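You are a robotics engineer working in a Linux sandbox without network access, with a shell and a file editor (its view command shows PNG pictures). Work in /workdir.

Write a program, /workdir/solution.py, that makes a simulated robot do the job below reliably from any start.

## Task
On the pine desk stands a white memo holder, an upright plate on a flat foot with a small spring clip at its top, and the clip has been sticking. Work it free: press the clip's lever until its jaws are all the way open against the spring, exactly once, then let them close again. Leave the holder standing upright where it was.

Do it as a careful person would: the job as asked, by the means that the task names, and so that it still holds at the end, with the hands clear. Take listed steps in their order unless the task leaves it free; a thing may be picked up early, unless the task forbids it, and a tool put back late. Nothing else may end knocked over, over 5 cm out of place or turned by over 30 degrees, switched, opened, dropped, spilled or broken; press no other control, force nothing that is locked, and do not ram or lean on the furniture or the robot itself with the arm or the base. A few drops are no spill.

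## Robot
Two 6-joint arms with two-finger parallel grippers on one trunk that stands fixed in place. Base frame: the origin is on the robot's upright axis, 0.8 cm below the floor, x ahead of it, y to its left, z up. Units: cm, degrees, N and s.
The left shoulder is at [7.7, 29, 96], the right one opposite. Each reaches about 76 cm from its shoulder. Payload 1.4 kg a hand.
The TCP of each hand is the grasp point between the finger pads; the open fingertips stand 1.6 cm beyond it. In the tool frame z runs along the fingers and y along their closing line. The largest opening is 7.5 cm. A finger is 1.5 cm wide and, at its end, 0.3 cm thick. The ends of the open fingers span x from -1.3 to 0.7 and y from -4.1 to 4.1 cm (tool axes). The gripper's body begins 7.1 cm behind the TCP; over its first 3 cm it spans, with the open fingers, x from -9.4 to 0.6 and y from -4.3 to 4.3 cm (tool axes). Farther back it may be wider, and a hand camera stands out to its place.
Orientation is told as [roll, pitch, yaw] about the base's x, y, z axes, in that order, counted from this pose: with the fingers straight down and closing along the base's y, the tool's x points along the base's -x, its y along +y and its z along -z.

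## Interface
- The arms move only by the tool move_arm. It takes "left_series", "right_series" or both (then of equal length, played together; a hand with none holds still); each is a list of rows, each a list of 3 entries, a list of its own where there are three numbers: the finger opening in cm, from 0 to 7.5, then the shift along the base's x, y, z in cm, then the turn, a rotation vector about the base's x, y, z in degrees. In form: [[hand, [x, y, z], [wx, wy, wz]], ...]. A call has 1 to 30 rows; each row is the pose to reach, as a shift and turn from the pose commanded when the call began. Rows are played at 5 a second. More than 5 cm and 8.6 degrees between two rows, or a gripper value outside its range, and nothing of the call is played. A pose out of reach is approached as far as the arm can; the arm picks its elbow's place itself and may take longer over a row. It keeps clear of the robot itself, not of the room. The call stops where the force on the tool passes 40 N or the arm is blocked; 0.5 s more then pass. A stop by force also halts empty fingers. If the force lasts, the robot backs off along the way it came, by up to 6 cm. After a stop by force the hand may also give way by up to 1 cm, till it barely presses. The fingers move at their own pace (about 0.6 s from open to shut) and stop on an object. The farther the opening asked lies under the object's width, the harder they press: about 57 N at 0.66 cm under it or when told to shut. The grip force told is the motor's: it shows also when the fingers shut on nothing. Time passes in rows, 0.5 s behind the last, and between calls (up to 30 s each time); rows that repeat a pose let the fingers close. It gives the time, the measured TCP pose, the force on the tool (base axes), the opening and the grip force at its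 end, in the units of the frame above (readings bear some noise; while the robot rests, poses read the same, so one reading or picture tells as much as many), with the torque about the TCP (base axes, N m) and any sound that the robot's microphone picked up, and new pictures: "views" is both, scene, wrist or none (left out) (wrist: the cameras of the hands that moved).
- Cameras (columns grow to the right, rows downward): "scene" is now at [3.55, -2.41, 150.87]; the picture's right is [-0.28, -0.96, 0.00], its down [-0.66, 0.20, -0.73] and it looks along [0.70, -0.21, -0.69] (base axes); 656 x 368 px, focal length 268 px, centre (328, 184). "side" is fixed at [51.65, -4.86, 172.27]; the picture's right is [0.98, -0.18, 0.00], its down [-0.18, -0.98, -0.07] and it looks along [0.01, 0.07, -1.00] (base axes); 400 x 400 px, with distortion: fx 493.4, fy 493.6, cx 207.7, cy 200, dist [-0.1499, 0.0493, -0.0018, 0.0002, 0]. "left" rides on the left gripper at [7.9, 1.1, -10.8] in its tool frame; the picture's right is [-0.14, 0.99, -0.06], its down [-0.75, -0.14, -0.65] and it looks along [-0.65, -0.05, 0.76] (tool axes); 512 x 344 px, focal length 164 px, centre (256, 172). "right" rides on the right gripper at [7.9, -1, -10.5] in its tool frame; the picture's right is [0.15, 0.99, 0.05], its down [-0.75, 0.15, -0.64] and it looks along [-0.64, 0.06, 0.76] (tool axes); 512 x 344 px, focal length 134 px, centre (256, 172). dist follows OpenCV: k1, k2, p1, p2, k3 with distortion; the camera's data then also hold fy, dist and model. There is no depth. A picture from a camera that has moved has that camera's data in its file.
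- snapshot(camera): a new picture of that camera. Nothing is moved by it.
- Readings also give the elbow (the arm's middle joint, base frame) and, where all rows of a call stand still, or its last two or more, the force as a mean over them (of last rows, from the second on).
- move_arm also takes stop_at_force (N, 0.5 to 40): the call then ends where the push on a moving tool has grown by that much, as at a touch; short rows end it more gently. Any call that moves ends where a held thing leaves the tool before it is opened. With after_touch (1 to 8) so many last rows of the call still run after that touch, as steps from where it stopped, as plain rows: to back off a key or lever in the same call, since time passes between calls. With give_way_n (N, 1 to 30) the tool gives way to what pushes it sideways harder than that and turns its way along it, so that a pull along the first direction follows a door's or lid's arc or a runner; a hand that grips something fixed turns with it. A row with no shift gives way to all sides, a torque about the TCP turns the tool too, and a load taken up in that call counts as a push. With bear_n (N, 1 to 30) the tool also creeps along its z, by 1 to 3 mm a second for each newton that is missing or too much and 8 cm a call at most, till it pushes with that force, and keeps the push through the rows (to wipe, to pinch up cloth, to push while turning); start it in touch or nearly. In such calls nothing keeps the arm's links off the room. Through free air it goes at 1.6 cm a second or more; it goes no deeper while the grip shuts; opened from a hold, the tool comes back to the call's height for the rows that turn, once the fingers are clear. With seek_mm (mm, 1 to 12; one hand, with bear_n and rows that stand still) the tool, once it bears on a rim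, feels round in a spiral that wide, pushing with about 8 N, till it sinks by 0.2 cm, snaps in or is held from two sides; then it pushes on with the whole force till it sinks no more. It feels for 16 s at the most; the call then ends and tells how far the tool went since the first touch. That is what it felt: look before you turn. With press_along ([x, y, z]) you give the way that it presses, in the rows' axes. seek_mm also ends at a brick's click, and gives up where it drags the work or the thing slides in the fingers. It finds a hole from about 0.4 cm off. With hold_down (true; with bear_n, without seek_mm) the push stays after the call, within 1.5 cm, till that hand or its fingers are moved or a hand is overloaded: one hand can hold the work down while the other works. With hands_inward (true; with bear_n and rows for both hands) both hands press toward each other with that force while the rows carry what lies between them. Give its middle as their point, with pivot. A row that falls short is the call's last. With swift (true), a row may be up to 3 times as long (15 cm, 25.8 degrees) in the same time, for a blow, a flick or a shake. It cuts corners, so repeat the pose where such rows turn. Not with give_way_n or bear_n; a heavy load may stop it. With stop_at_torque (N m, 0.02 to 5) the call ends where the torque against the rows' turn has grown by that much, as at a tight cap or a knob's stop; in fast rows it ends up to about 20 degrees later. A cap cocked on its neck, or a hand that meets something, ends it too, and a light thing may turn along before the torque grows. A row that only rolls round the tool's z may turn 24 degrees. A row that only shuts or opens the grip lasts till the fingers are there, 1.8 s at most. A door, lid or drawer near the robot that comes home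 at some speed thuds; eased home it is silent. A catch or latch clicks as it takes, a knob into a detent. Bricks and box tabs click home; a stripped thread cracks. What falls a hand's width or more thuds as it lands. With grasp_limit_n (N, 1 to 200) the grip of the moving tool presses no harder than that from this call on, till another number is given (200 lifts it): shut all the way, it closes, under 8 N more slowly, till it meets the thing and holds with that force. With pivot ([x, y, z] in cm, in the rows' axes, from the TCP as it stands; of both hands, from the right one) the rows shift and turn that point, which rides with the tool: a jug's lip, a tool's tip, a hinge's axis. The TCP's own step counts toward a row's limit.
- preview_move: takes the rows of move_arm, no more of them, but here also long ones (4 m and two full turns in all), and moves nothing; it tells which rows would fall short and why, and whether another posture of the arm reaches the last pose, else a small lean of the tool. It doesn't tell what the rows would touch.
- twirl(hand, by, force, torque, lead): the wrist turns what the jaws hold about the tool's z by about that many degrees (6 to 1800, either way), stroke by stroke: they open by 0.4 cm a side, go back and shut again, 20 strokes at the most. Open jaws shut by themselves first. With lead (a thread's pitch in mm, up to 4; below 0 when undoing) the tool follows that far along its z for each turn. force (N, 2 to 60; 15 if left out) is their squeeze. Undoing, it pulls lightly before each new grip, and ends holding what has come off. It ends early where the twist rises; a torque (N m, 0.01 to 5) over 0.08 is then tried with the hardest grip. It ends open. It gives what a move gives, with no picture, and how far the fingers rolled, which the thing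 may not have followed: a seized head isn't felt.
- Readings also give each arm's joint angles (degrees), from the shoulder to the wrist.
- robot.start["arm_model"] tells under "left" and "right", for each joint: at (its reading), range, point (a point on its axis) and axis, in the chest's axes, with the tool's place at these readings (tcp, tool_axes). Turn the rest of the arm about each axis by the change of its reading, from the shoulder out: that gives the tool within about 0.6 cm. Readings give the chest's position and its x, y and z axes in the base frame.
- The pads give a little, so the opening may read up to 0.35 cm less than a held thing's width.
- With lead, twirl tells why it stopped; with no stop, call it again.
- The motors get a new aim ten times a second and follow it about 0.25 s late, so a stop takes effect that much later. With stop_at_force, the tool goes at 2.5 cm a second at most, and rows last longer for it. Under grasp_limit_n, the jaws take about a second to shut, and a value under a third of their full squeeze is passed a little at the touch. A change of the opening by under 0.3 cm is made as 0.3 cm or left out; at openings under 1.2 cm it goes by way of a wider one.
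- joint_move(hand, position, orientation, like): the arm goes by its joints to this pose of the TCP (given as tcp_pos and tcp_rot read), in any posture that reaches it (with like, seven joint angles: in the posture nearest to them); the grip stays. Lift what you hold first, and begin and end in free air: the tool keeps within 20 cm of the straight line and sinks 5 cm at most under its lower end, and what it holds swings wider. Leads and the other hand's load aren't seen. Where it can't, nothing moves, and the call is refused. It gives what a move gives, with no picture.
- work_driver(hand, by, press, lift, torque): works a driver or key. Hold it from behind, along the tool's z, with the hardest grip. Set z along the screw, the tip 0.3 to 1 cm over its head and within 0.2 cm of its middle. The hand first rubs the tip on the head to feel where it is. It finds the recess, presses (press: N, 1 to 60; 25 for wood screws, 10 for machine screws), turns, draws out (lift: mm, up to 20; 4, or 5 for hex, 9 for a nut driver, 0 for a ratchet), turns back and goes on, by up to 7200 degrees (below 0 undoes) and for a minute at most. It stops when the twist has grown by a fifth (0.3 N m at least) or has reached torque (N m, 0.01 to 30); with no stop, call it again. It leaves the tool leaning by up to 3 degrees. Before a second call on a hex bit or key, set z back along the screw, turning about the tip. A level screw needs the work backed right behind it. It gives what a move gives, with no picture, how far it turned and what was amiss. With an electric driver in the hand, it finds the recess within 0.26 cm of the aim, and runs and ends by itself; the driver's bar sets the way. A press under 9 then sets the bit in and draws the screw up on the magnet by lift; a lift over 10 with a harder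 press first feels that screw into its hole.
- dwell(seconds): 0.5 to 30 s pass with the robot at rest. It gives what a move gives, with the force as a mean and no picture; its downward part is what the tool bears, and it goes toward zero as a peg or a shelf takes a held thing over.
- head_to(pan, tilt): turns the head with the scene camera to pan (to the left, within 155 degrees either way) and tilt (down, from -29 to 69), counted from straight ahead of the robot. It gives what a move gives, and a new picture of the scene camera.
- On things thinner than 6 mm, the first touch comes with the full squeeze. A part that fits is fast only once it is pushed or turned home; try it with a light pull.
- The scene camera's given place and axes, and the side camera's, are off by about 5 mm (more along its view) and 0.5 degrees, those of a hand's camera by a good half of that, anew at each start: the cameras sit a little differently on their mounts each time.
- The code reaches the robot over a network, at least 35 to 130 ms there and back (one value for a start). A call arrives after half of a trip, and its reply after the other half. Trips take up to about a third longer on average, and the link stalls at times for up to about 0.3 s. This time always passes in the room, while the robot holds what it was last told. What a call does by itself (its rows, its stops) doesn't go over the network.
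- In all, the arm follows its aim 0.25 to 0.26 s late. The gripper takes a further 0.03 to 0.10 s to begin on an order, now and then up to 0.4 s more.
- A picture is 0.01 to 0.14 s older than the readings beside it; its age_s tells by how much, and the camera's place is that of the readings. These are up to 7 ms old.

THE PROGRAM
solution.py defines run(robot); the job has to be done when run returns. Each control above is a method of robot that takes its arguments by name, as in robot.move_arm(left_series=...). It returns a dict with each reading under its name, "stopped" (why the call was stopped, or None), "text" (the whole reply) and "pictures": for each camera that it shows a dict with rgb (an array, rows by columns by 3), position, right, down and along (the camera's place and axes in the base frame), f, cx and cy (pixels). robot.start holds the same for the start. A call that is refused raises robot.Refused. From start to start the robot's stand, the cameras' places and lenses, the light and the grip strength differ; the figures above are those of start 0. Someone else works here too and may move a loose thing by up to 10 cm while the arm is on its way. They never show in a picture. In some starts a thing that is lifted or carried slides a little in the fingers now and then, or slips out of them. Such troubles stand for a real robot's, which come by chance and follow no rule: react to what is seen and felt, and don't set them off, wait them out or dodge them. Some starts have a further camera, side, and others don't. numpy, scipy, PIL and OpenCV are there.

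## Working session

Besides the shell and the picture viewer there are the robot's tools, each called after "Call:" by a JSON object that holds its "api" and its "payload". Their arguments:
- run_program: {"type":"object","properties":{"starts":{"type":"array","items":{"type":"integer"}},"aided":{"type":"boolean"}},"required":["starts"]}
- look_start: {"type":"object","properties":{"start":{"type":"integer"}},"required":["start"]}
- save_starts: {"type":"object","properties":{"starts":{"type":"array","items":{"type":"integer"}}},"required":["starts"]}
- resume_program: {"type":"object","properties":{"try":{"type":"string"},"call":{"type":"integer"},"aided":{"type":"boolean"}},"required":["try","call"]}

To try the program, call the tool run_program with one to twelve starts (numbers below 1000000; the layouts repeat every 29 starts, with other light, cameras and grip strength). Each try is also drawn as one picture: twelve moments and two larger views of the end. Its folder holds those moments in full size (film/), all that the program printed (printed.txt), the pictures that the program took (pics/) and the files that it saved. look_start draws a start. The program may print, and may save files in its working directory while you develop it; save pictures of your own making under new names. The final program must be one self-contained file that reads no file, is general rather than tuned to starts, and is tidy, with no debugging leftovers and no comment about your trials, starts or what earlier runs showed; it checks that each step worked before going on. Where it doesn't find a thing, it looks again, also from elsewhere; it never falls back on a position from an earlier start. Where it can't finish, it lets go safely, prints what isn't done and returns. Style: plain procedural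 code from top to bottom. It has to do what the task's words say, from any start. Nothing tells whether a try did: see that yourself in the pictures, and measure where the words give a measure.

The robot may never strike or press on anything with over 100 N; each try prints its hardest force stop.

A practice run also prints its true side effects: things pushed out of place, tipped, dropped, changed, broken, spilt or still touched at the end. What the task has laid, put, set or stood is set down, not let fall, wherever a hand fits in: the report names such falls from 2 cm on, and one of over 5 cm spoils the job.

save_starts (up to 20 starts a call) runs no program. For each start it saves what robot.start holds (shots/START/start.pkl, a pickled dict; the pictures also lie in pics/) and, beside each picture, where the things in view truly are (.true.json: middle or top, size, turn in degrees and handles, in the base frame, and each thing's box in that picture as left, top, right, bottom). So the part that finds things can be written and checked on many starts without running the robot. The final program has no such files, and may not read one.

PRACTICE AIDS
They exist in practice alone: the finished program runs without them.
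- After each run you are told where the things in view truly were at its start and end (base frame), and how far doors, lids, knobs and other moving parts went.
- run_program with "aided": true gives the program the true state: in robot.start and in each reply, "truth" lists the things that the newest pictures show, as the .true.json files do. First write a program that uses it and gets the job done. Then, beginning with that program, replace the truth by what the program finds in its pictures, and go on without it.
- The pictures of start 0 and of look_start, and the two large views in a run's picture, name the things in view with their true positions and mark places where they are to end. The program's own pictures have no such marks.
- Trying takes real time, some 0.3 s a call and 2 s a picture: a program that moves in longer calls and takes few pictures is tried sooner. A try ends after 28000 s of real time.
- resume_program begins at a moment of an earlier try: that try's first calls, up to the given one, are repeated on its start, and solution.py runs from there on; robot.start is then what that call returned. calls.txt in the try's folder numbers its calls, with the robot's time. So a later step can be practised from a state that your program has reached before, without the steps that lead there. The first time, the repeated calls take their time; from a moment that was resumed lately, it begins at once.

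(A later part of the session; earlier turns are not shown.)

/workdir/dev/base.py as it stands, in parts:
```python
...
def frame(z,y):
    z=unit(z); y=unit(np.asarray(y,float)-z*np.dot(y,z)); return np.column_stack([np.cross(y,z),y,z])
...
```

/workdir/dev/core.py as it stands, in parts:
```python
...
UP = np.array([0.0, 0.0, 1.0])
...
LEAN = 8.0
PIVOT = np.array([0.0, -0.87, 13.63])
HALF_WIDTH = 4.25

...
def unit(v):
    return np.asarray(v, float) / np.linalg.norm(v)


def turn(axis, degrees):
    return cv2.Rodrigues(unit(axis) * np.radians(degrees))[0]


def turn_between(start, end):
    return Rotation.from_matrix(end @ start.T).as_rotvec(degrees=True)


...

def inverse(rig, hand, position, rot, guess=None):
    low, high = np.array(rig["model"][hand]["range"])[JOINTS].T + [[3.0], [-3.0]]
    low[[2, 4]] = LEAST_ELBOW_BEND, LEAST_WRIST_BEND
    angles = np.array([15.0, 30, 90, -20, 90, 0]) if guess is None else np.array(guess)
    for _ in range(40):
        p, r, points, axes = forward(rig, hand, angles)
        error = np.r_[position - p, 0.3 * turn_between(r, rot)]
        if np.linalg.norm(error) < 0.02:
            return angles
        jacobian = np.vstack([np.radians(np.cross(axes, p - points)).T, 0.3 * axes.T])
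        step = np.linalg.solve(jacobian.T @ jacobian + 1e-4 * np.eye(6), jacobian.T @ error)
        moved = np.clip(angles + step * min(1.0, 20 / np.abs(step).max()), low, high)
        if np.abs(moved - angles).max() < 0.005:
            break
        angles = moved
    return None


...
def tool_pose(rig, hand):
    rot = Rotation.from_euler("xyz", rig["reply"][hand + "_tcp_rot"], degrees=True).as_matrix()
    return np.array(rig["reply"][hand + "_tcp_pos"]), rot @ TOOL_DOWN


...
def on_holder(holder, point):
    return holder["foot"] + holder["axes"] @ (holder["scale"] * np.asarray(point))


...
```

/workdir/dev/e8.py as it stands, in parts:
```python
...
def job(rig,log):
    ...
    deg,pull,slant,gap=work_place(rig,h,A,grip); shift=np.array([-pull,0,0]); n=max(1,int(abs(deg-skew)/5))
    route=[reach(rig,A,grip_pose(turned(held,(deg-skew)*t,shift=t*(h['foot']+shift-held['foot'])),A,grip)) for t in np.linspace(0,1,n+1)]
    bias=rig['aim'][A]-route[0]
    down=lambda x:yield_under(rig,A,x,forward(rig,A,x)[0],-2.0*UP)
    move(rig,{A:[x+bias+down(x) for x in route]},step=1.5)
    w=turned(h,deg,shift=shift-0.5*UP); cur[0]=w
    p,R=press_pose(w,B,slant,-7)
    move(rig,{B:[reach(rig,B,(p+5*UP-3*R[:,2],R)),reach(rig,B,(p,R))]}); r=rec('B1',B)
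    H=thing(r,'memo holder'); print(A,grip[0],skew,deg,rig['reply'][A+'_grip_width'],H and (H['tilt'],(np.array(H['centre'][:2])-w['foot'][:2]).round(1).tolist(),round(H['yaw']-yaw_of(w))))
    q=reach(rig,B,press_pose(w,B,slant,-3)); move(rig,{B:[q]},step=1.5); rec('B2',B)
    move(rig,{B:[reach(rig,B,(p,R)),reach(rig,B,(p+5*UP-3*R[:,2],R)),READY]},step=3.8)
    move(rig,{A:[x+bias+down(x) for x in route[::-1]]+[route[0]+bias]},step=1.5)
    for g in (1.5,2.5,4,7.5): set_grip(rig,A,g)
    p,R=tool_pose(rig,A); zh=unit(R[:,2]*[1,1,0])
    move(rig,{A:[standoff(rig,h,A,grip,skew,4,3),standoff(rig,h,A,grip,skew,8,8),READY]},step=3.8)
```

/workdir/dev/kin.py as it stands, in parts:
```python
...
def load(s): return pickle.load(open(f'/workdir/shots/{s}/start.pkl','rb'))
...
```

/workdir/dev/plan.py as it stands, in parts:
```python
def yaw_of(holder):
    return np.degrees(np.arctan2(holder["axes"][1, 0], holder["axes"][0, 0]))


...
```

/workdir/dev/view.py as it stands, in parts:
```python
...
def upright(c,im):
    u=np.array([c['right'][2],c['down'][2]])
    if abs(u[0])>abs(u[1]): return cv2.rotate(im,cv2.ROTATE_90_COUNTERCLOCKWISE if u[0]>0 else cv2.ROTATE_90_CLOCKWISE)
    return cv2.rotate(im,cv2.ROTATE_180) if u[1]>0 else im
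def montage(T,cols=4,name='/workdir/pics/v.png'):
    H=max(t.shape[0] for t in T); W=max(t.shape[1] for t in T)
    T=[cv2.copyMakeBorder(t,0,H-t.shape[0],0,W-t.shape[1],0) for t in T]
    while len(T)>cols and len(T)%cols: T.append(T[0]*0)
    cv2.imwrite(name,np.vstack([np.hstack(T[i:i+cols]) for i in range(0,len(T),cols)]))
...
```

```bash
cd /workdir/dev; cat > vision.py <<'E'


# ---------------------------------------------------------------- seeing the holder

BOX_EDGES = [(a, (a + 1) % 3, (a + 2) % 3, s, t) for a in range(3) for s in (-1, 1) for t in (-1, 1)]
DIRECTIONS = 16


def white_parts():
    """The foot and the plate, each as its middle, its axes and its half sizes in the holder's frame."""
    return [(np.array([0.0, 0.0, 0.15]), np.eye(3), np.array([HALF_WIDTH, 2.51, 0.15])),
            (np.array([0.0, -1.02, 7.19]), turn([1, 0, 0], -LEAN), np.array([HALF_WIDTH, 0.18, 6.96]))]


def lever_part(opened):
    axes = turn([1, 0, 0], LEAN - opened)
    return PIVOT + 0.55 * axes[:, 2], axes, np.array([1.8, 0.06, 2.05])


def project(picture, points):
    local = (points - picture["position"]) @ np.array([picture["right"], picture["down"], picture["along"]]).T
    return picture["f"] * local[..., :2] / np.maximum(local[..., 2:], 0.1) + [picture["cx"], picture["cy"]]


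def placed(holder, points):
    return holder["foot"] + holder["scale"] * points @ holder["axes"].T


def in_line_with(part, eye, points):
    middle, axes, half = part
    origin, rays = (eye - middle) @ axes, (points - eye) @ axes + 1e-9
    near, far = (-half - origin) / rays, (half - origin) / rays
    return np.minimum(near, far).max(axis=1) < np.maximum(near, far).min(axis=1)


def outline(picture, holder, parts, covers, spacing):
    """Points on the visible rim of the parts: in the holder's frame, in the picture, and their outward normals."""
    eye = (picture["position"] - holder["foot"]) @ holder["axes"] / holder["scale"]
    found = []
    for part in parts:
        middle, axes, half = part
        seen_from, rim = (eye - middle) @ axes, []
        for a, b, c, s, t in BOX_EDGES:
            if (s * seen_from[b] > half[b]) != (t * seen_from[c] > half[c]):
                count = max(1, round(2 * half[a] / spacing))
                edge = np.zeros((count, 3, 3))
                edge[:, :2, a] = ((np.arange(count) + 0.5) / count * 2 - 1)[:, None] * half[a] + [0, 0.05]
                edge[:, :2, b], edge[:, :2, c] = s * half[b], t * half[c]
                rim.append(edge)
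        rim = middle + np.concatenate(rim) @ axes.T
        for other in parts + covers:
            if other is not part:
                rim = rim[~in_line_with(other, eye, rim[:, 0])]
        found.append(rim)
    rim = np.concatenate(found)
    pixels = project(picture, placed(holder, rim))
    normals = (pixels[:, 1] - pixels[:, 0])[:, ::-1] * [1, -1]
    lengths = np.linalg.norm(normals, axis=1) + 1e-9
    normals *= (np.sign(((pixels[:, 0] - pixels[:, 2]) * normals).sum(axis=1)) / lengths)[:, None]
    keep = lengths > 0.25 * np.median(lengths)
    return rim[keep, 0], pixels[keep, 0], normals[keep]


def sample(image, pixels):
    flat = pixels.reshape(-1, pixels.shape[-2], 2).astype(np.float32)
    values = cv2.remap(image, flat[..., 0], flat[..., 1], cv2.INTER_LINEAR, borderMode=cv2.BORDER_CONSTANT)
    return values.reshape(pixels.shape[:-1] + image.shape[2:])


def prepare(picture, hidden=()):
    """Adds maps to a picture: its balanced colours, how white each pixel is, and where the view is free."""
    view = dict(picture, position=np.array(picture["position"], float))
    rgb = cv2.GaussianBlur(picture["rgb"].astype(np.float32), (0, 0), 0.6) + 4
    light = rgb.mean(axis=2)
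    pale = (light > np.percentile(light, 55)) & (np.ptp(rgb, axis=2) < 0.3 * light)
    rgb = rgb / np.median(rgb[pale] if pale.sum() > 100 else rgb.reshape(-1, 3), axis=0)
    light = rgb.mean(axis=2)
    view["colour"] = np.log(rgb + 0.1)
    view["white"] = np.clip((0.42 - np.ptp(rgb, axis=2) / light) / 0.2, 0, 1) * np.clip((light - 0.3) / 0.2, 0, 1)
    free = np.pad(np.ones(np.array(light.shape) - 4, np.uint8), 2)
    for points in hidden:
        cv2.fillConvexPoly(free, cv2.convexHull(np.round(project(view, points)).astype(np.int32)), 0)
    view["free"] = cv2.erode(free, np.ones((5, 5))).astype(np.float32)
    return view


def edge_strength(inner, outer):
    step = np.linalg.norm(inner - outer, axis=-1)
    return step / (step + 0.2)


def rim_maps(view):
    """For each outward direction, how much each pixel looks like the rim of a white thing."""
    grid = np.dstack(np.meshgrid(np.arange(view["white"].shape[1]), np.arange(view["white"].shape[0])))
    maps = []
    for angle in np.arange(DIRECTIONS) * 2 * np.pi / DIRECTIONS:
        normal = 1.1 * np.array([np.cos(angle), np.sin(angle)])
        strength = edge_strength(sample(view["colour"], grid - normal), sample(view["colour"], grid + normal))
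        maps.append((strength, sample(view["white"], grid - normal)))
    return [(0.25 + view["free"] * ((strength - 0.5 * maps[(i + DIRECTIONS // 4) % DIRECTIONS][0]) * white - 0.25))
            for i, (strength, white) in enumerate(maps)]


def search(view, guesses, radius, spacing):
    """Slides the outline of each guess over the picture; gives the best score and the holder at that place."""
    if "rims" not in view:
        view["rims"] = rim_maps(view)
    margin = radius + 60
    rims = [np.pad(cv2.GaussianBlur(rim, (0, 0), 0.8), margin, constant_values=0.2) for rim in view["rims"]]
    highest = np.array(view["white"].shape[::-1]) + 2 * margin - 2 * radius - 1
    best, size = (-1.0, None), 2 * radius + 1
    for guess in guesses:
        _, pixels, normals = outline(view, guess, white_parts(), [lever_part(0)], spacing)
        corners = np.clip(np.round(pixels).astype(int) + margin - radius, 0, highest)
        kinds = np.round(np.arctan2(normals[:, 1], normals[:, 0]) * DIRECTIONS / (2 * np.pi)).astype(int) % DIRECTIONS
        scores = sum(rims[kind][y:y + size, x:x + size] for kind, (x, y) in zip(kinds, corners)) / len(kinds)
        if scores.max() > best[0]:
            best = scores.max(), guess, np.array(np.unravel_index(scores.argmax(), scores.shape))[::-1] - radius
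    score, guess, shift = best
    depth = (on_holder(guess, [0, 0, 7]) - view["position"]) @ view["along"]
    return score, dict(guess, foot=guess["foot"] + shift @ np.array([view["right"], view["down"]]) * depth / view["f"])


def varied(holder, change):
    """The holder shifted (cm), turned about its middle (degrees) and scaled (a share) by seven numbers."""
    rot = Rotation.from_rotvec(change[3:6], degrees=True).as_matrix()
    middle = on_holder(holder, [0, 0, 7])
    return {"foot": middle + rot @ (holder["foot"] - middle) + change[:3], "axes": rot @ holder["axes"],
            "scale": holder["scale"] * (1 + change[6])}


def find_edges(view, pixels, normals, reach, white=True):
    """How far along its normal each rim point's edge lies, and how clear that edge is."""
    offsets = np.arange(-reach - 1, reach + 1.01, 0.25)
    line = pixels[:, None] + offsets[:, None] * normals[:, None]
    colour = sum(sample(view["colour"], line + side * normals[:, None, ::-1] * [1, -1]) for side in (-1, 0, 1)) / 3
    steps = np.linalg.norm(colour[:, 6:] - colour[:, :-6], axis=2)
    middle = steps[:, 1:-1]
    peaks = (middle >= steps[:, :-2]) & (middle > steps[:, 2:])
    merit = peaks * middle / (middle + 0.1) * (sample(view["free"], line[:, 4:-4]) > 0.5)
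    if white:
        merit *= sample(view["white"], line[:, 4:-4] - 1.5 * normals[:, None])
    best = (merit * np.exp(-0.5 * (offsets[4:-4] / reach) ** 2)).argmax(axis=1)
    rows = np.arange(len(pixels))
    before, at, after = steps[rows, best], steps[rows, best + 1], steps[rows, best + 2]
    fine = np.clip((after - before) / (2 * (2 * at - before - after) + 1e-6), -0.5, 0.5)
    return offsets[4:-4][best] + 0.25 * fine, merit[rows, best]


def refine(view, holder, expected, spreads, spacing=0.4):
    """Fits the outline to the picture's edges, within the spreads of what is expected; gives the share that fits."""
    change = np.r_[on_holder(holder, [0, 0, 7]) - on_holder(expected, [0, 0, 7]),
                   turn_between(expected["axes"], holder["axes"]), holder["scale"] / expected["scale"] - 1]
    for reach in (4, 4, 3, 3, 2, 2, 1.5, 1.5, 1.5):
        holder = varied(expected, change)
        points, pixels, normals = outline(view, holder, white_parts(), [lever_part(0)], spacing)
        offsets, merit = find_edges(view, pixels, normals, reach)
        slopes = np.array([((project(view, placed(varied(expected, change + 0.01 * nudge), points)) - pixels) * normals)
                           .sum(axis=1) / 0.01 for nudge in np.diag(spreads)]).T
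        step = np.zeros(7)
        for _ in range(3):
            weights = merit ** 2 / (1 + ((offsets - slopes @ step) / (0.35 * reach)) ** 2) ** 2
            step = np.linalg.solve(slopes.T @ (weights[:, None] * slopes) + np.eye(7),
                                   slopes.T @ (weights * offsets) - change / spreads)
        change = change + step * spreads
    visible = sample(view["free"], pixels[None])[0] > 0.5
    fitting = (np.abs(offsets) < 0.8) & (merit > 0.3)
    return fitting[visible].sum() / max(visible.sum(), 30), varied(expected, change)


def hand_shapes(rig, hand):
    """The corners of the two fingers and of the gripper's body, in the base frame."""
    position, rot = tool_pose(rig, hand)
    gap = rig["reply"][hand + "_grip_width"] / 2
    finger = np.array([[x, gap + y, z] for x, z, thickness in
                       ((0.4, 1.7, 0.35), (-0.9, 1.7, 0.35), (1.0, -3.5, 2.2), (1.0, -6.5, 2.6), (-6.5, -6.5, 2.6))
                       for y in (0, thickness)])
    body = np.array([[x, y, z] for x in (-9.4, 1.0) for y in (-4.6, 4.6) for z in (-6.5, -12.0)])
    return [position + shape @ rot.T for shape in (finger, finger * [1, -1, 1], body)]


def standing(foot, yaw, scale):
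    return {"foot": np.array(foot, float), "axes": turn(UP, yaw), "scale": scale}


def find_on_desk(picture):
    """Looks for the holder all over the desk in a picture of the head's camera; gives the share that fits too."""
    view = prepare(picture)
    _, rough = search(view, [standing([x, y, DESK_HEIGHT], yaw, 1.0) for x in range(48, 89, 10)
                             for y in range(-30, 31, 10) for yaw in range(-130, 51, 15)], 20, 1.0)
    results = []
    for _ in range(2):
        ray = rough["foot"] - view["position"]
        foot = view["position"] + ray * (DESK_HEIGHT - view["position"][2]) / ray[2]
        _, rough = search(view, [standing(foot, yaw_of(rough) + extra, scale)
                                 for extra in range(-20, 21, 4) for scale in (0.92, 0.96, 1.0, 1.04, 1.08)], 4, 0.6)
    ray = rough["foot"] - view["position"]
    foot = view["position"] + ray * (DESK_HEIGHT - view["position"][2]) / ray[2]
    rough = standing(foot, yaw_of(rough), rough["scale"])
    return refine(view, rough, rough, np.array([2, 2, 0.01, 0.01, 0.01, 8, 0.05]), 0.6)


def find_near(view, expected, shift, twist, scale_spread):
    """Fits the holder in a picture of a hand's camera, given how far off (cm, degrees) it may be from the expected."""
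    sight = on_holder(expected, [0, 0, 7]) - view["position"]
    distance = np.linalg.norm(sight)
    spreads = np.array([shift, shift, shift, 0.6 * twist, 0.6 * twist, twist, scale_spread])
    guesses = [varied(expected, np.r_[unit(sight) * deeper, unit(sight) * roll + UP * yaw, 0])
               for deeper in np.linspace(-1.5, 1.5, 7) * shift for roll in np.linspace(-1.2, 1.2, 5) * twist
               for yaw in np.linspace(-1.5, 1.5, 5) * twist]
    _, rough = search(view, guesses, int(3 + 2.5 * shift * view["f"] / distance), 0.8)
    return refine(view, rough, expected, spreads)
E
sed -i 's/^HALF_WIDTH = 4.25/HALF_WIDTH = 4.25\nDESK_HEIGHT = 75.2/' core.py
cat > vt.py <<'E'
import pickle,glob,sys,time,types,json
import kin, view as V
exec(open('core.py').read()+open('plan.py').read()+open('vision.py').read())
np.set_printoptions(suppress=True,linewidth=170,precision=2)
def draw(pic,hs,size=300,label='',opened=0,pad=12):
    pic=dict(pic,position=np.array(pic['position']))
    P=np.vstack([outline(pic,h,white_parts()+[lever_part(0)],[],0.5)[1] for h in hs[-1:]]); c=(P.min(0)+P.max(0))/2; r=np.ptp(P,axis=0).max()/2+pad; s=size/(2*r)
    M=np.array([[s,0,size/2-s*c[0]],[0,s,size/2-s*c[1]]]); im=cv2.warpAffine((255*(pic['rgb'][...,::-1]/255.)**0.8).astype('u1'),M,(size,size),flags=cv2.INTER_CUBIC)
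    for h,col in zip(hs[::-1],((0,255,0),(255,0,255))):
        for pts,cc in ((outline(pic,h,white_parts(),[lever_part(opened)],0.6)[1],col),(outline(pic,h,[lever_part(opened)],[],0.6)[1],(255,255,0) if col[0]==0 else col)):
            for p in pts: cv2.circle(im,tuple(np.round((M@[*p,1])*8).astype(int).tolist()),8,cc,-1,cv2.LINE_AA,3)
    im=np.ascontiguousarray(V.upright(pic,im)); cv2.putText(im,label,(4,14),0,0.45,(0,255,255),1); return im
def thing(r,name):
    for t in r.get('truth',[]) or []:
        if t['name']==name: return t
def logs(pat):
    for d in sorted(glob.glob(f'/workdir/runs/{pat}/log.pkl')): yield d.split('/')[-2],pickle.load(open(d,'rb'))
E
cat > vt1.py <<'E'
from vt import *
T=[]
for name,L in list(logs('017*'))+list(logs('011*')):
    r=L[0]; pic=r['pictures']['scene']; t=time.time(); fit,h=find_on_desk(pic); j=thing(r,'memo holder jaw'); ax=-unit(j['axis']); H=[thing(x,'memo holder') for x in L if thing(x,'memo holder')][0]
    print(name,round(fit,2),on_holder(h,PIVOT)-j['pivot'],round(yaw_of(h)-np.degrees(np.arctan2(ax[1],ax[0])),1),round(h['scale'],3),round(H['size'][2]/14.09,3),H['foot_top_z'][0],round(time.time()-t,1))
    T.append(draw(pic,[h],label=name,pad=6))
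V.montage(T,5)
E
python vt1.py
```

```text
017_start17 1.0 [-0.05 -0.55  0.53] 1.6 0.978 0.972 74.7 0.5
017_start27 0.98 [ 0.15 -0.6   0.07] -0.0 0.974 0.972 75.1 0.5
017_start30 0.66 [-1.36 -0.08 -0.88] -3.2 0.948 1.029 75.0 0.5
017_start32 0.99 [-0.18  0.24 -0.02] -0.6 0.945 0.937 75.3 0.5
017_start33 0.44 [-27.23   1.     1.65] 25.4 0.972 0.93 74.1 0.5
017_start41 1.0 [-0.77 -1.2   0.27] 0.1 0.915 0.923 74.9 0.5
017_start43 0.99 [-0.77 -0.35  0.76] -0.4 0.936 0.923 74.6 0.5
017_start53 0.97 [-0.45 -0.4   0.68] 1.8 1.048 1.029 74.8 0.5
011_start0 1.0 [ 0.8   0.14 -0.35] -1.9 0.957 0.944 75.8 0.5
011_start5 0.96 [ 0.77  0.75 -0.34] 2.2 0.936 0.93 75.6 0.5
```

View /workdir/pics/v.png

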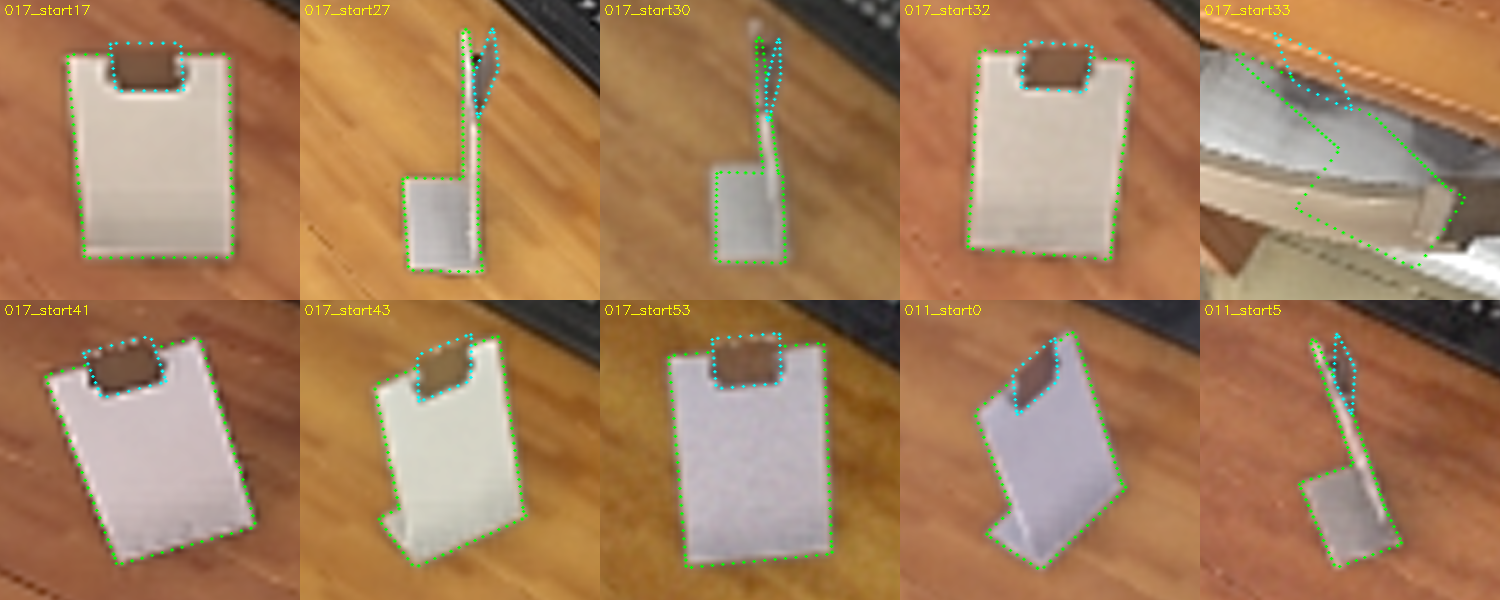

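```bash
cd /workdir/dev; cat > vt2.py <<'E'
from vt import *
T=[]
for name,L in list(logs('017_start3[03]'))+list(logs('017_start27')):
    r=L[0]; pic=r['pictures']['scene']; v=prepare(pic); j=thing(r,'memo holder jaw'); c=project(v,np.array(j['pivot'])-6*UP).astype(int)
    sl=np.s_[c[1]-50:c[1]+50,c[0]-60:c[0]+60]; rgb=np.exp(v['colour'])-0.1
    wood=(rgb[...,0]-rgb[...,2])/rgb.mean(2)
    for im in (pic['rgb'][...,::-1][sl],np.dstack([v['white'][sl]*255]*3),np.dstack([np.clip(wood[sl],0,1)*255]*3)):
        T.append(cv2.resize(im.astype('u1'),None,fx=3.5,fy=3.5,interpolation=cv2.INTER_NEAREST))
    print(name,np.percentile(wood[sl],[10,50,90]))
V.montage(T,3)
E
python vt2.py
```

```text
017_start30 [-0.01  0.77  0.9 ]
017_start33 [-0.05  0.98  1.1 ]
017_start27 [-0.1   0.88  1.  ]
```

View /workdir/pics/v.png

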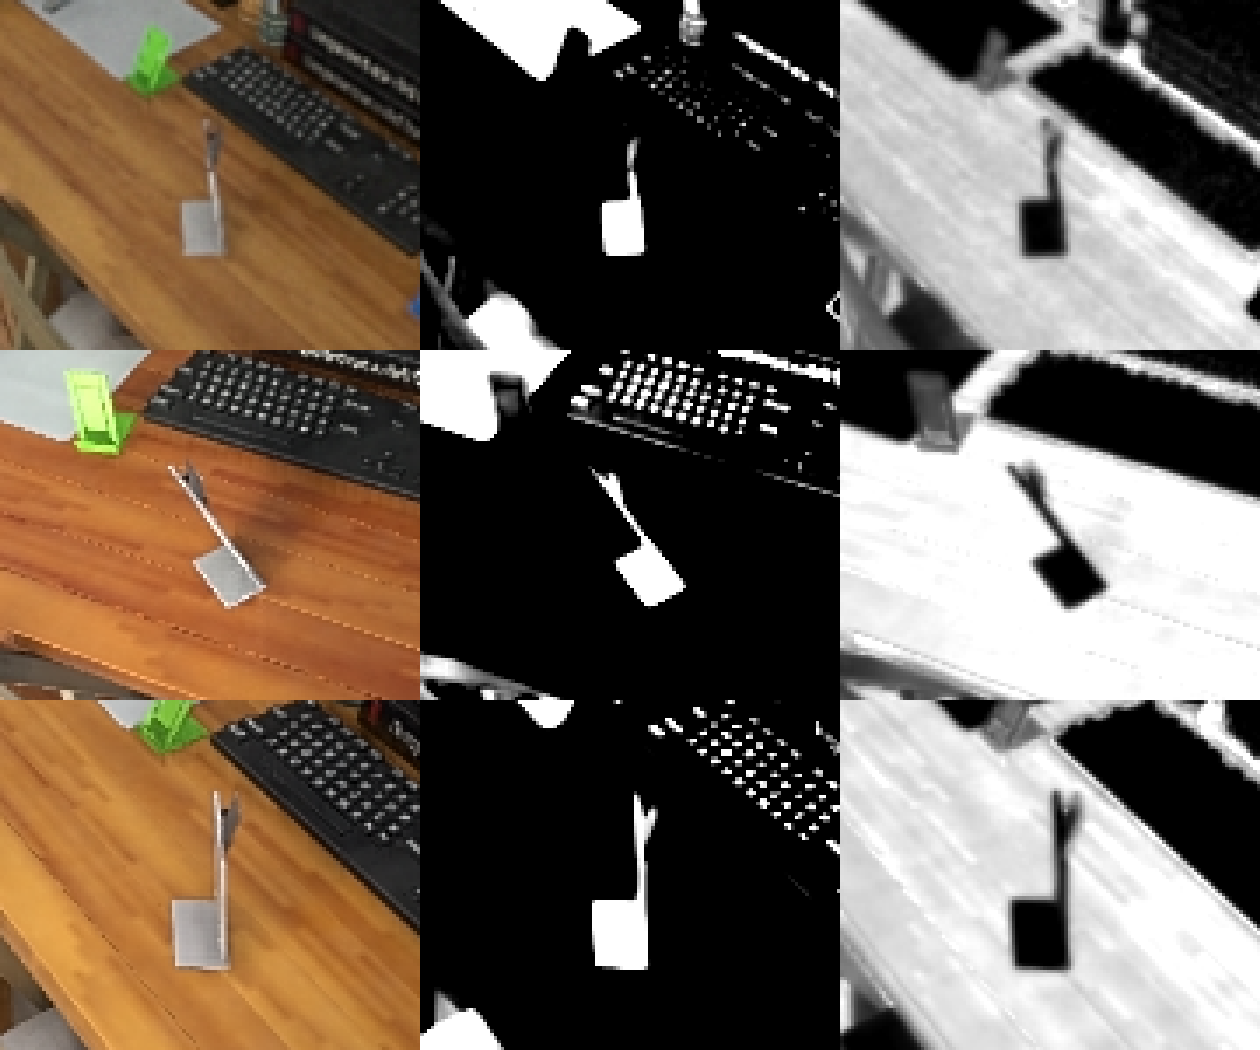

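```bash
cd /workdir/dev; ls -la; cat core.py
```

```text
total 136
drwxr-xr-x 2 agent agent  4096 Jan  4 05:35 .
drwxr-xr-x 7 agent agent  4096 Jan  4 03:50 ..
-rw-r--r-- 1 agent agent  2746 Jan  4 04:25 base.py
-rw-r--r-- 1 agent agent  6873 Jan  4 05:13 core.py
-rw-r--r-- 1 agent agent   991 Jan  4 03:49 e1.py
-rw-r--r-- 1 agent agent  1076 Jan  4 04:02 e2.py
-rw-r--r-- 1 agent agent   968 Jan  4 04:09 e3.py
-rw-r--r-- 1 agent agent   756 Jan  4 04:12 e4.py
-rw-r--r-- 1 agent agent  1832 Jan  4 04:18 e5.py
-rw-r--r-- 1 agent agent  4341 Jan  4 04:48 e6.py
-rw-r--r-- 1 agent agent  2062 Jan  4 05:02 e7.py
-rw-r--r-- 1 agent agent  3490 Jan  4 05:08 e8.py
-rw-r--r-- 1 agent agent  1332 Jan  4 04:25 kin.py
-rw-r--r-- 1 agent agent  1828 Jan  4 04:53 mock.py
-rw-r--r-- 1 agent agent  3440 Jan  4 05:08 plan.py
-rw-r--r-- 1 agent agent  1281 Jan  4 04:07 reach.py
-rw-r--r-- 1 agent agent  1311 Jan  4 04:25 reach2.py
-rw-r--r-- 1 agent agent   919 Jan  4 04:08 t1.py
-rw-r--r-- 1 agent agent  1148 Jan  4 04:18 t2.py
-rw-r--r-- 1 agent agent   522 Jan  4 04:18 t3.py
-rw-r--r-- 1 agent agent   939 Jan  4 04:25 t4.py
-rw-r--r-- 1 agent agent  1324 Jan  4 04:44 t5.py
-rw-r--r-- 1 agent agent   381 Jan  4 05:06 t6.py
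-rw-r--r-- 1 agent agent   781 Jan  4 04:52 t7.py
-rw-r--r-- 1 agent agent  3458 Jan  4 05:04 t8.py
-rw-r--r-- 1 agent agent  1200 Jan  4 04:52 view.py
-rw-r--r-- 1 agent agent 11490 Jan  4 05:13 vision.py
-rw-r--r-- 1 agent agent  1303 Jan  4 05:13 vt.py
-rw-r--r-- 1 agent agent   537 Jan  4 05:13 vt1.py
-rw-r--r-- 1 agent agent   629 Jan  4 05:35 vt2.py
import cv2
import numpy as np
from scipy.spatial.transform import Rotation

UP = np.array([0.0, 0.0, 1.0])
TOOL_DOWN = np.diag([-1.0, 1.0, -1.0])
SIDE = {"left": 1, "right": -1}
OTHER = {"left": "right", "right": "left"}
JOINTS = [0, 1, 3, 4, 5, 6]
JOINT_STIFFNESS = np.array([140.0, 140.0, 140.0, 17.5, 17.5, 17.5])   # N cm per degree
LEAST_ELBOW_BEND = 16.0
LEAST_WRIST_BEND = 11.0
LEAN = 8.0
PIVOT = np.array([0.0, -0.87, 13.63])
HALF_WIDTH = 4.25
DESK_HEIGHT = 75.2


class Failed(Exception):
    pass


def unit(v):
    return np.asarray(v, float) / np.linalg.norm(v)


def turn(axis, degrees):
    return cv2.Rodrigues(unit(axis) * np.radians(degrees))[0]


def turn_between(start, end):
    return Rotation.from_matrix(end @ start.T).as_rotvec(degrees=True)


def axes_from(z, y):
    z = unit(z)
    y = unit(y - z * (y @ z))
    return np.column_stack([np.cross(y, z), y, z])


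def forward(rig, hand, angles):
    model = rig["model"][hand]
    rot, shift, points, axes = np.eye(3), rig["chest"], [], []
    for angle, j in zip(angles, JOINTS):
        point, axis = np.array(model["point"][j]), unit(model["axis"][j])
        points.append(rot @ point + shift)
        axes.append(rot @ axis)
        rot = rot @ turn(axis, angle - model["at"][j])
        shift = points[-1] - rot @ point
    return rot @ model["tcp"] + shift, rot @ np.array(model["tool_axes"]).T, np.array(points), np.array(axes)


def inverse(rig, hand, position, rot, guess=None):
    low, high = np.array(rig["model"][hand]["range"])[JOINTS].T + [[3.0], [-3.0]]
    low[[2, 4]] = LEAST_ELBOW_BEND, LEAST_WRIST_BEND
    angles = np.array([15.0, 30, 90, -20, 90, 0]) if guess is None else np.array(guess)
    for _ in range(40):
        p, r, points, axes = forward(rig, hand, angles)
        error = np.r_[position - p, 0.3 * turn_between(r, rot)]
        if np.linalg.norm(error) < 0.02:
            return angles
        jacobian = np.vstack([np.radians(np.cross(axes, p - points)).T, 0.3 * axes.T])
        step = np.linalg.solve(jacobian.T @ jacobian + 1e-4 * np.eye(6), jacobian.T @ error)
        moved = np.clip(angles + step * min(1.0, 20 / np.abs(step).max()), low, high)
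        if np.abs(moved - angles).max() < 0.005:
            break
        angles = moved
    return None


def measured(rig, hand):
    return np.array(rig["reply"][hand + "_joint angles"])[JOINTS]


def tool_pose(rig, hand):
    rot = Rotation.from_euler("xyz", rig["reply"][hand + "_tcp_rot"], degrees=True).as_matrix()
    return np.array(rig["reply"][hand + "_tcp_pos"]), rot @ TOOL_DOWN


def move(rig, routes, step=3.0, rest=2, **options):
    """Leads each hand through its list of joint aims, in rows of at most `step` cm."""
    paths = {hand: [rig["aim"][hand]] for hand in routes}
    for goals in zip(*routes.values()):
        spans = [0.5]
        for hand, goal in zip(routes, goals):
            poses = [forward(rig, hand, q)[:2] for q in np.linspace(paths[hand][-1], goal, 7)]
            spans += [6 * max(np.linalg.norm(b[0] - a[0]), np.linalg.norm(turn_between(a[1], b[1])) / 2) / step
                      for a, b in zip(poses, poses[1:])]
        for hand, goal in zip(routes, goals):
            paths[hand] += list(np.linspace(paths[hand][-1], goal, int(np.ceil(max(spans))) + 1)[1:])
    paths = {hand: path[1:] + path[-1:] * rest for hand, path in paths.items()}
    count = len(next(iter(paths.values())))
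    for first in range(0, count, 30):
        series = {}
        for hand, path in paths.items():
            p0, r0 = forward(rig, hand, rig["aim"][hand])[:2]
            poses = [forward(rig, hand, q)[:2] for q in path[first:first + 30]]
            series[hand + "_series"] = [[rig["grip"][hand], (p - p0).tolist(), turn_between(r0, r).tolist()]
                                        for p, r in poses]
            rig["aim"][hand] = path[first:first + 30][-1]
        rig["reply"] = rig["robot"].move_arm(**series, **options)
        if rig["reply"]["stopped"]:
            for hand in routes:
                rig["aim"][hand] = measured(rig, hand)
            raise Failed("a move was stopped: " + str(rig["reply"]["stopped"]))


def settle(rig, hand, goal, tolerance=0.15, rounds=4):
    """The joints are soft: shifts the aim until the readings agree with the goal."""
    target = forward(rig, hand, goal)[0]
    for _ in range(rounds):
        if np.linalg.norm(tool_pose(rig, hand)[0] - target) < tolerance:
            break
        move(rig, {hand: [rig["aim"][hand] + 0.7 * (goal - measured(rig, hand))]}, step=1.0, rest=1)


def set_grip(rig, hand, opening):
    rig["grip"][hand] = opening
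    move(rig, {hand: [rig["aim"][hand]]}, rest=3)


def yield_under(rig, hand, angles, point, force):
    """How far beyond its place each joint must aim for the hand to exert a force at a point."""
    _, _, points, axes = forward(rig, hand, angles)
    return (np.cross(axes, point - points) @ force) / JOINT_STIFFNESS


def make_rig(robot):
    rig = {"robot": robot, "reply": robot.start, "model": robot.start["arm_model"],
           "chest": np.array(robot.start["chest position"]), "grip": {"left": 7.5, "right": 7.5}}
    rig["aim"] = {hand: measured(rig, hand) for hand in SIDE}
    return rig


def on_holder(holder, point):
    return holder["foot"] + holder["axes"] @ (holder["scale"] * np.asarray(point))


def turned(holder, degrees, centre=None, shift=0.0):
    centre = holder["foot"] if centre is None else centre
    rot = turn(UP, degrees)
    return dict(holder, foot=centre + rot @ (holder["foot"] - centre) + shift, axes=rot @ holder["axes"])


FINGER_CORNER = np.array([-0.85, 0.0, 1.6])
GRIPS = [(25.0, 2.6, 3.4), (20.0, 2.6, 3.1), (15.0, 2.6, 2.9), (10.0, 2.2, 1.9), (5.0, 1.8, 1.2)]   # pitch, inset from the edge, drop under the pivot


def grip_pose(holder, hand, grip):
    pitch, inset, drop = grip
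    along = SIDE[hand] * holder["axes"][:, 0]
    rising = holder["axes"] @ turn([1, 0, 0], -LEAN) @ UP
    behind = np.cross(rising, holder["axes"][:, 0])
    k = holder["scale"]
    corner = on_holder(holder, PIVOT) + 0.76 * k * behind - drop * rising + (inset - HALF_WIDTH) * k * along
    rot = axes_from(along * np.cos(np.radians(pitch)) - rising * np.sin(np.radians(pitch)), SIDE[hand] * behind)
    return corner - rot @ FINGER_CORNER, rot


TIP = np.array([0.35, 0.0, 1.6])
WRIST = np.array([-4.4, 0.0, -16.6])
PRESS_POINT = PIVOT + [0.0, -0.36, 2.1]
PRESS_DIP = 10.0


def heading(direction, pitch):
    return unit(direction * [1, 1, 0]) * np.cos(np.radians(pitch)) - UP * np.sin(np.radians(pitch))


def press_line(holder):
    return heading(holder["axes"][:, 1], PRESS_DIP)


def press_pose(holder, hand, slant, advance):
    fingers = turn(UP, -SIDE[hand] * slant) @ press_line(holder)
    rot = axes_from(fingers, SIDE[hand] * UP)
    return on_holder(holder, PRESS_POINT) + advance * press_line(holder) - rot @ TIP, rot
```

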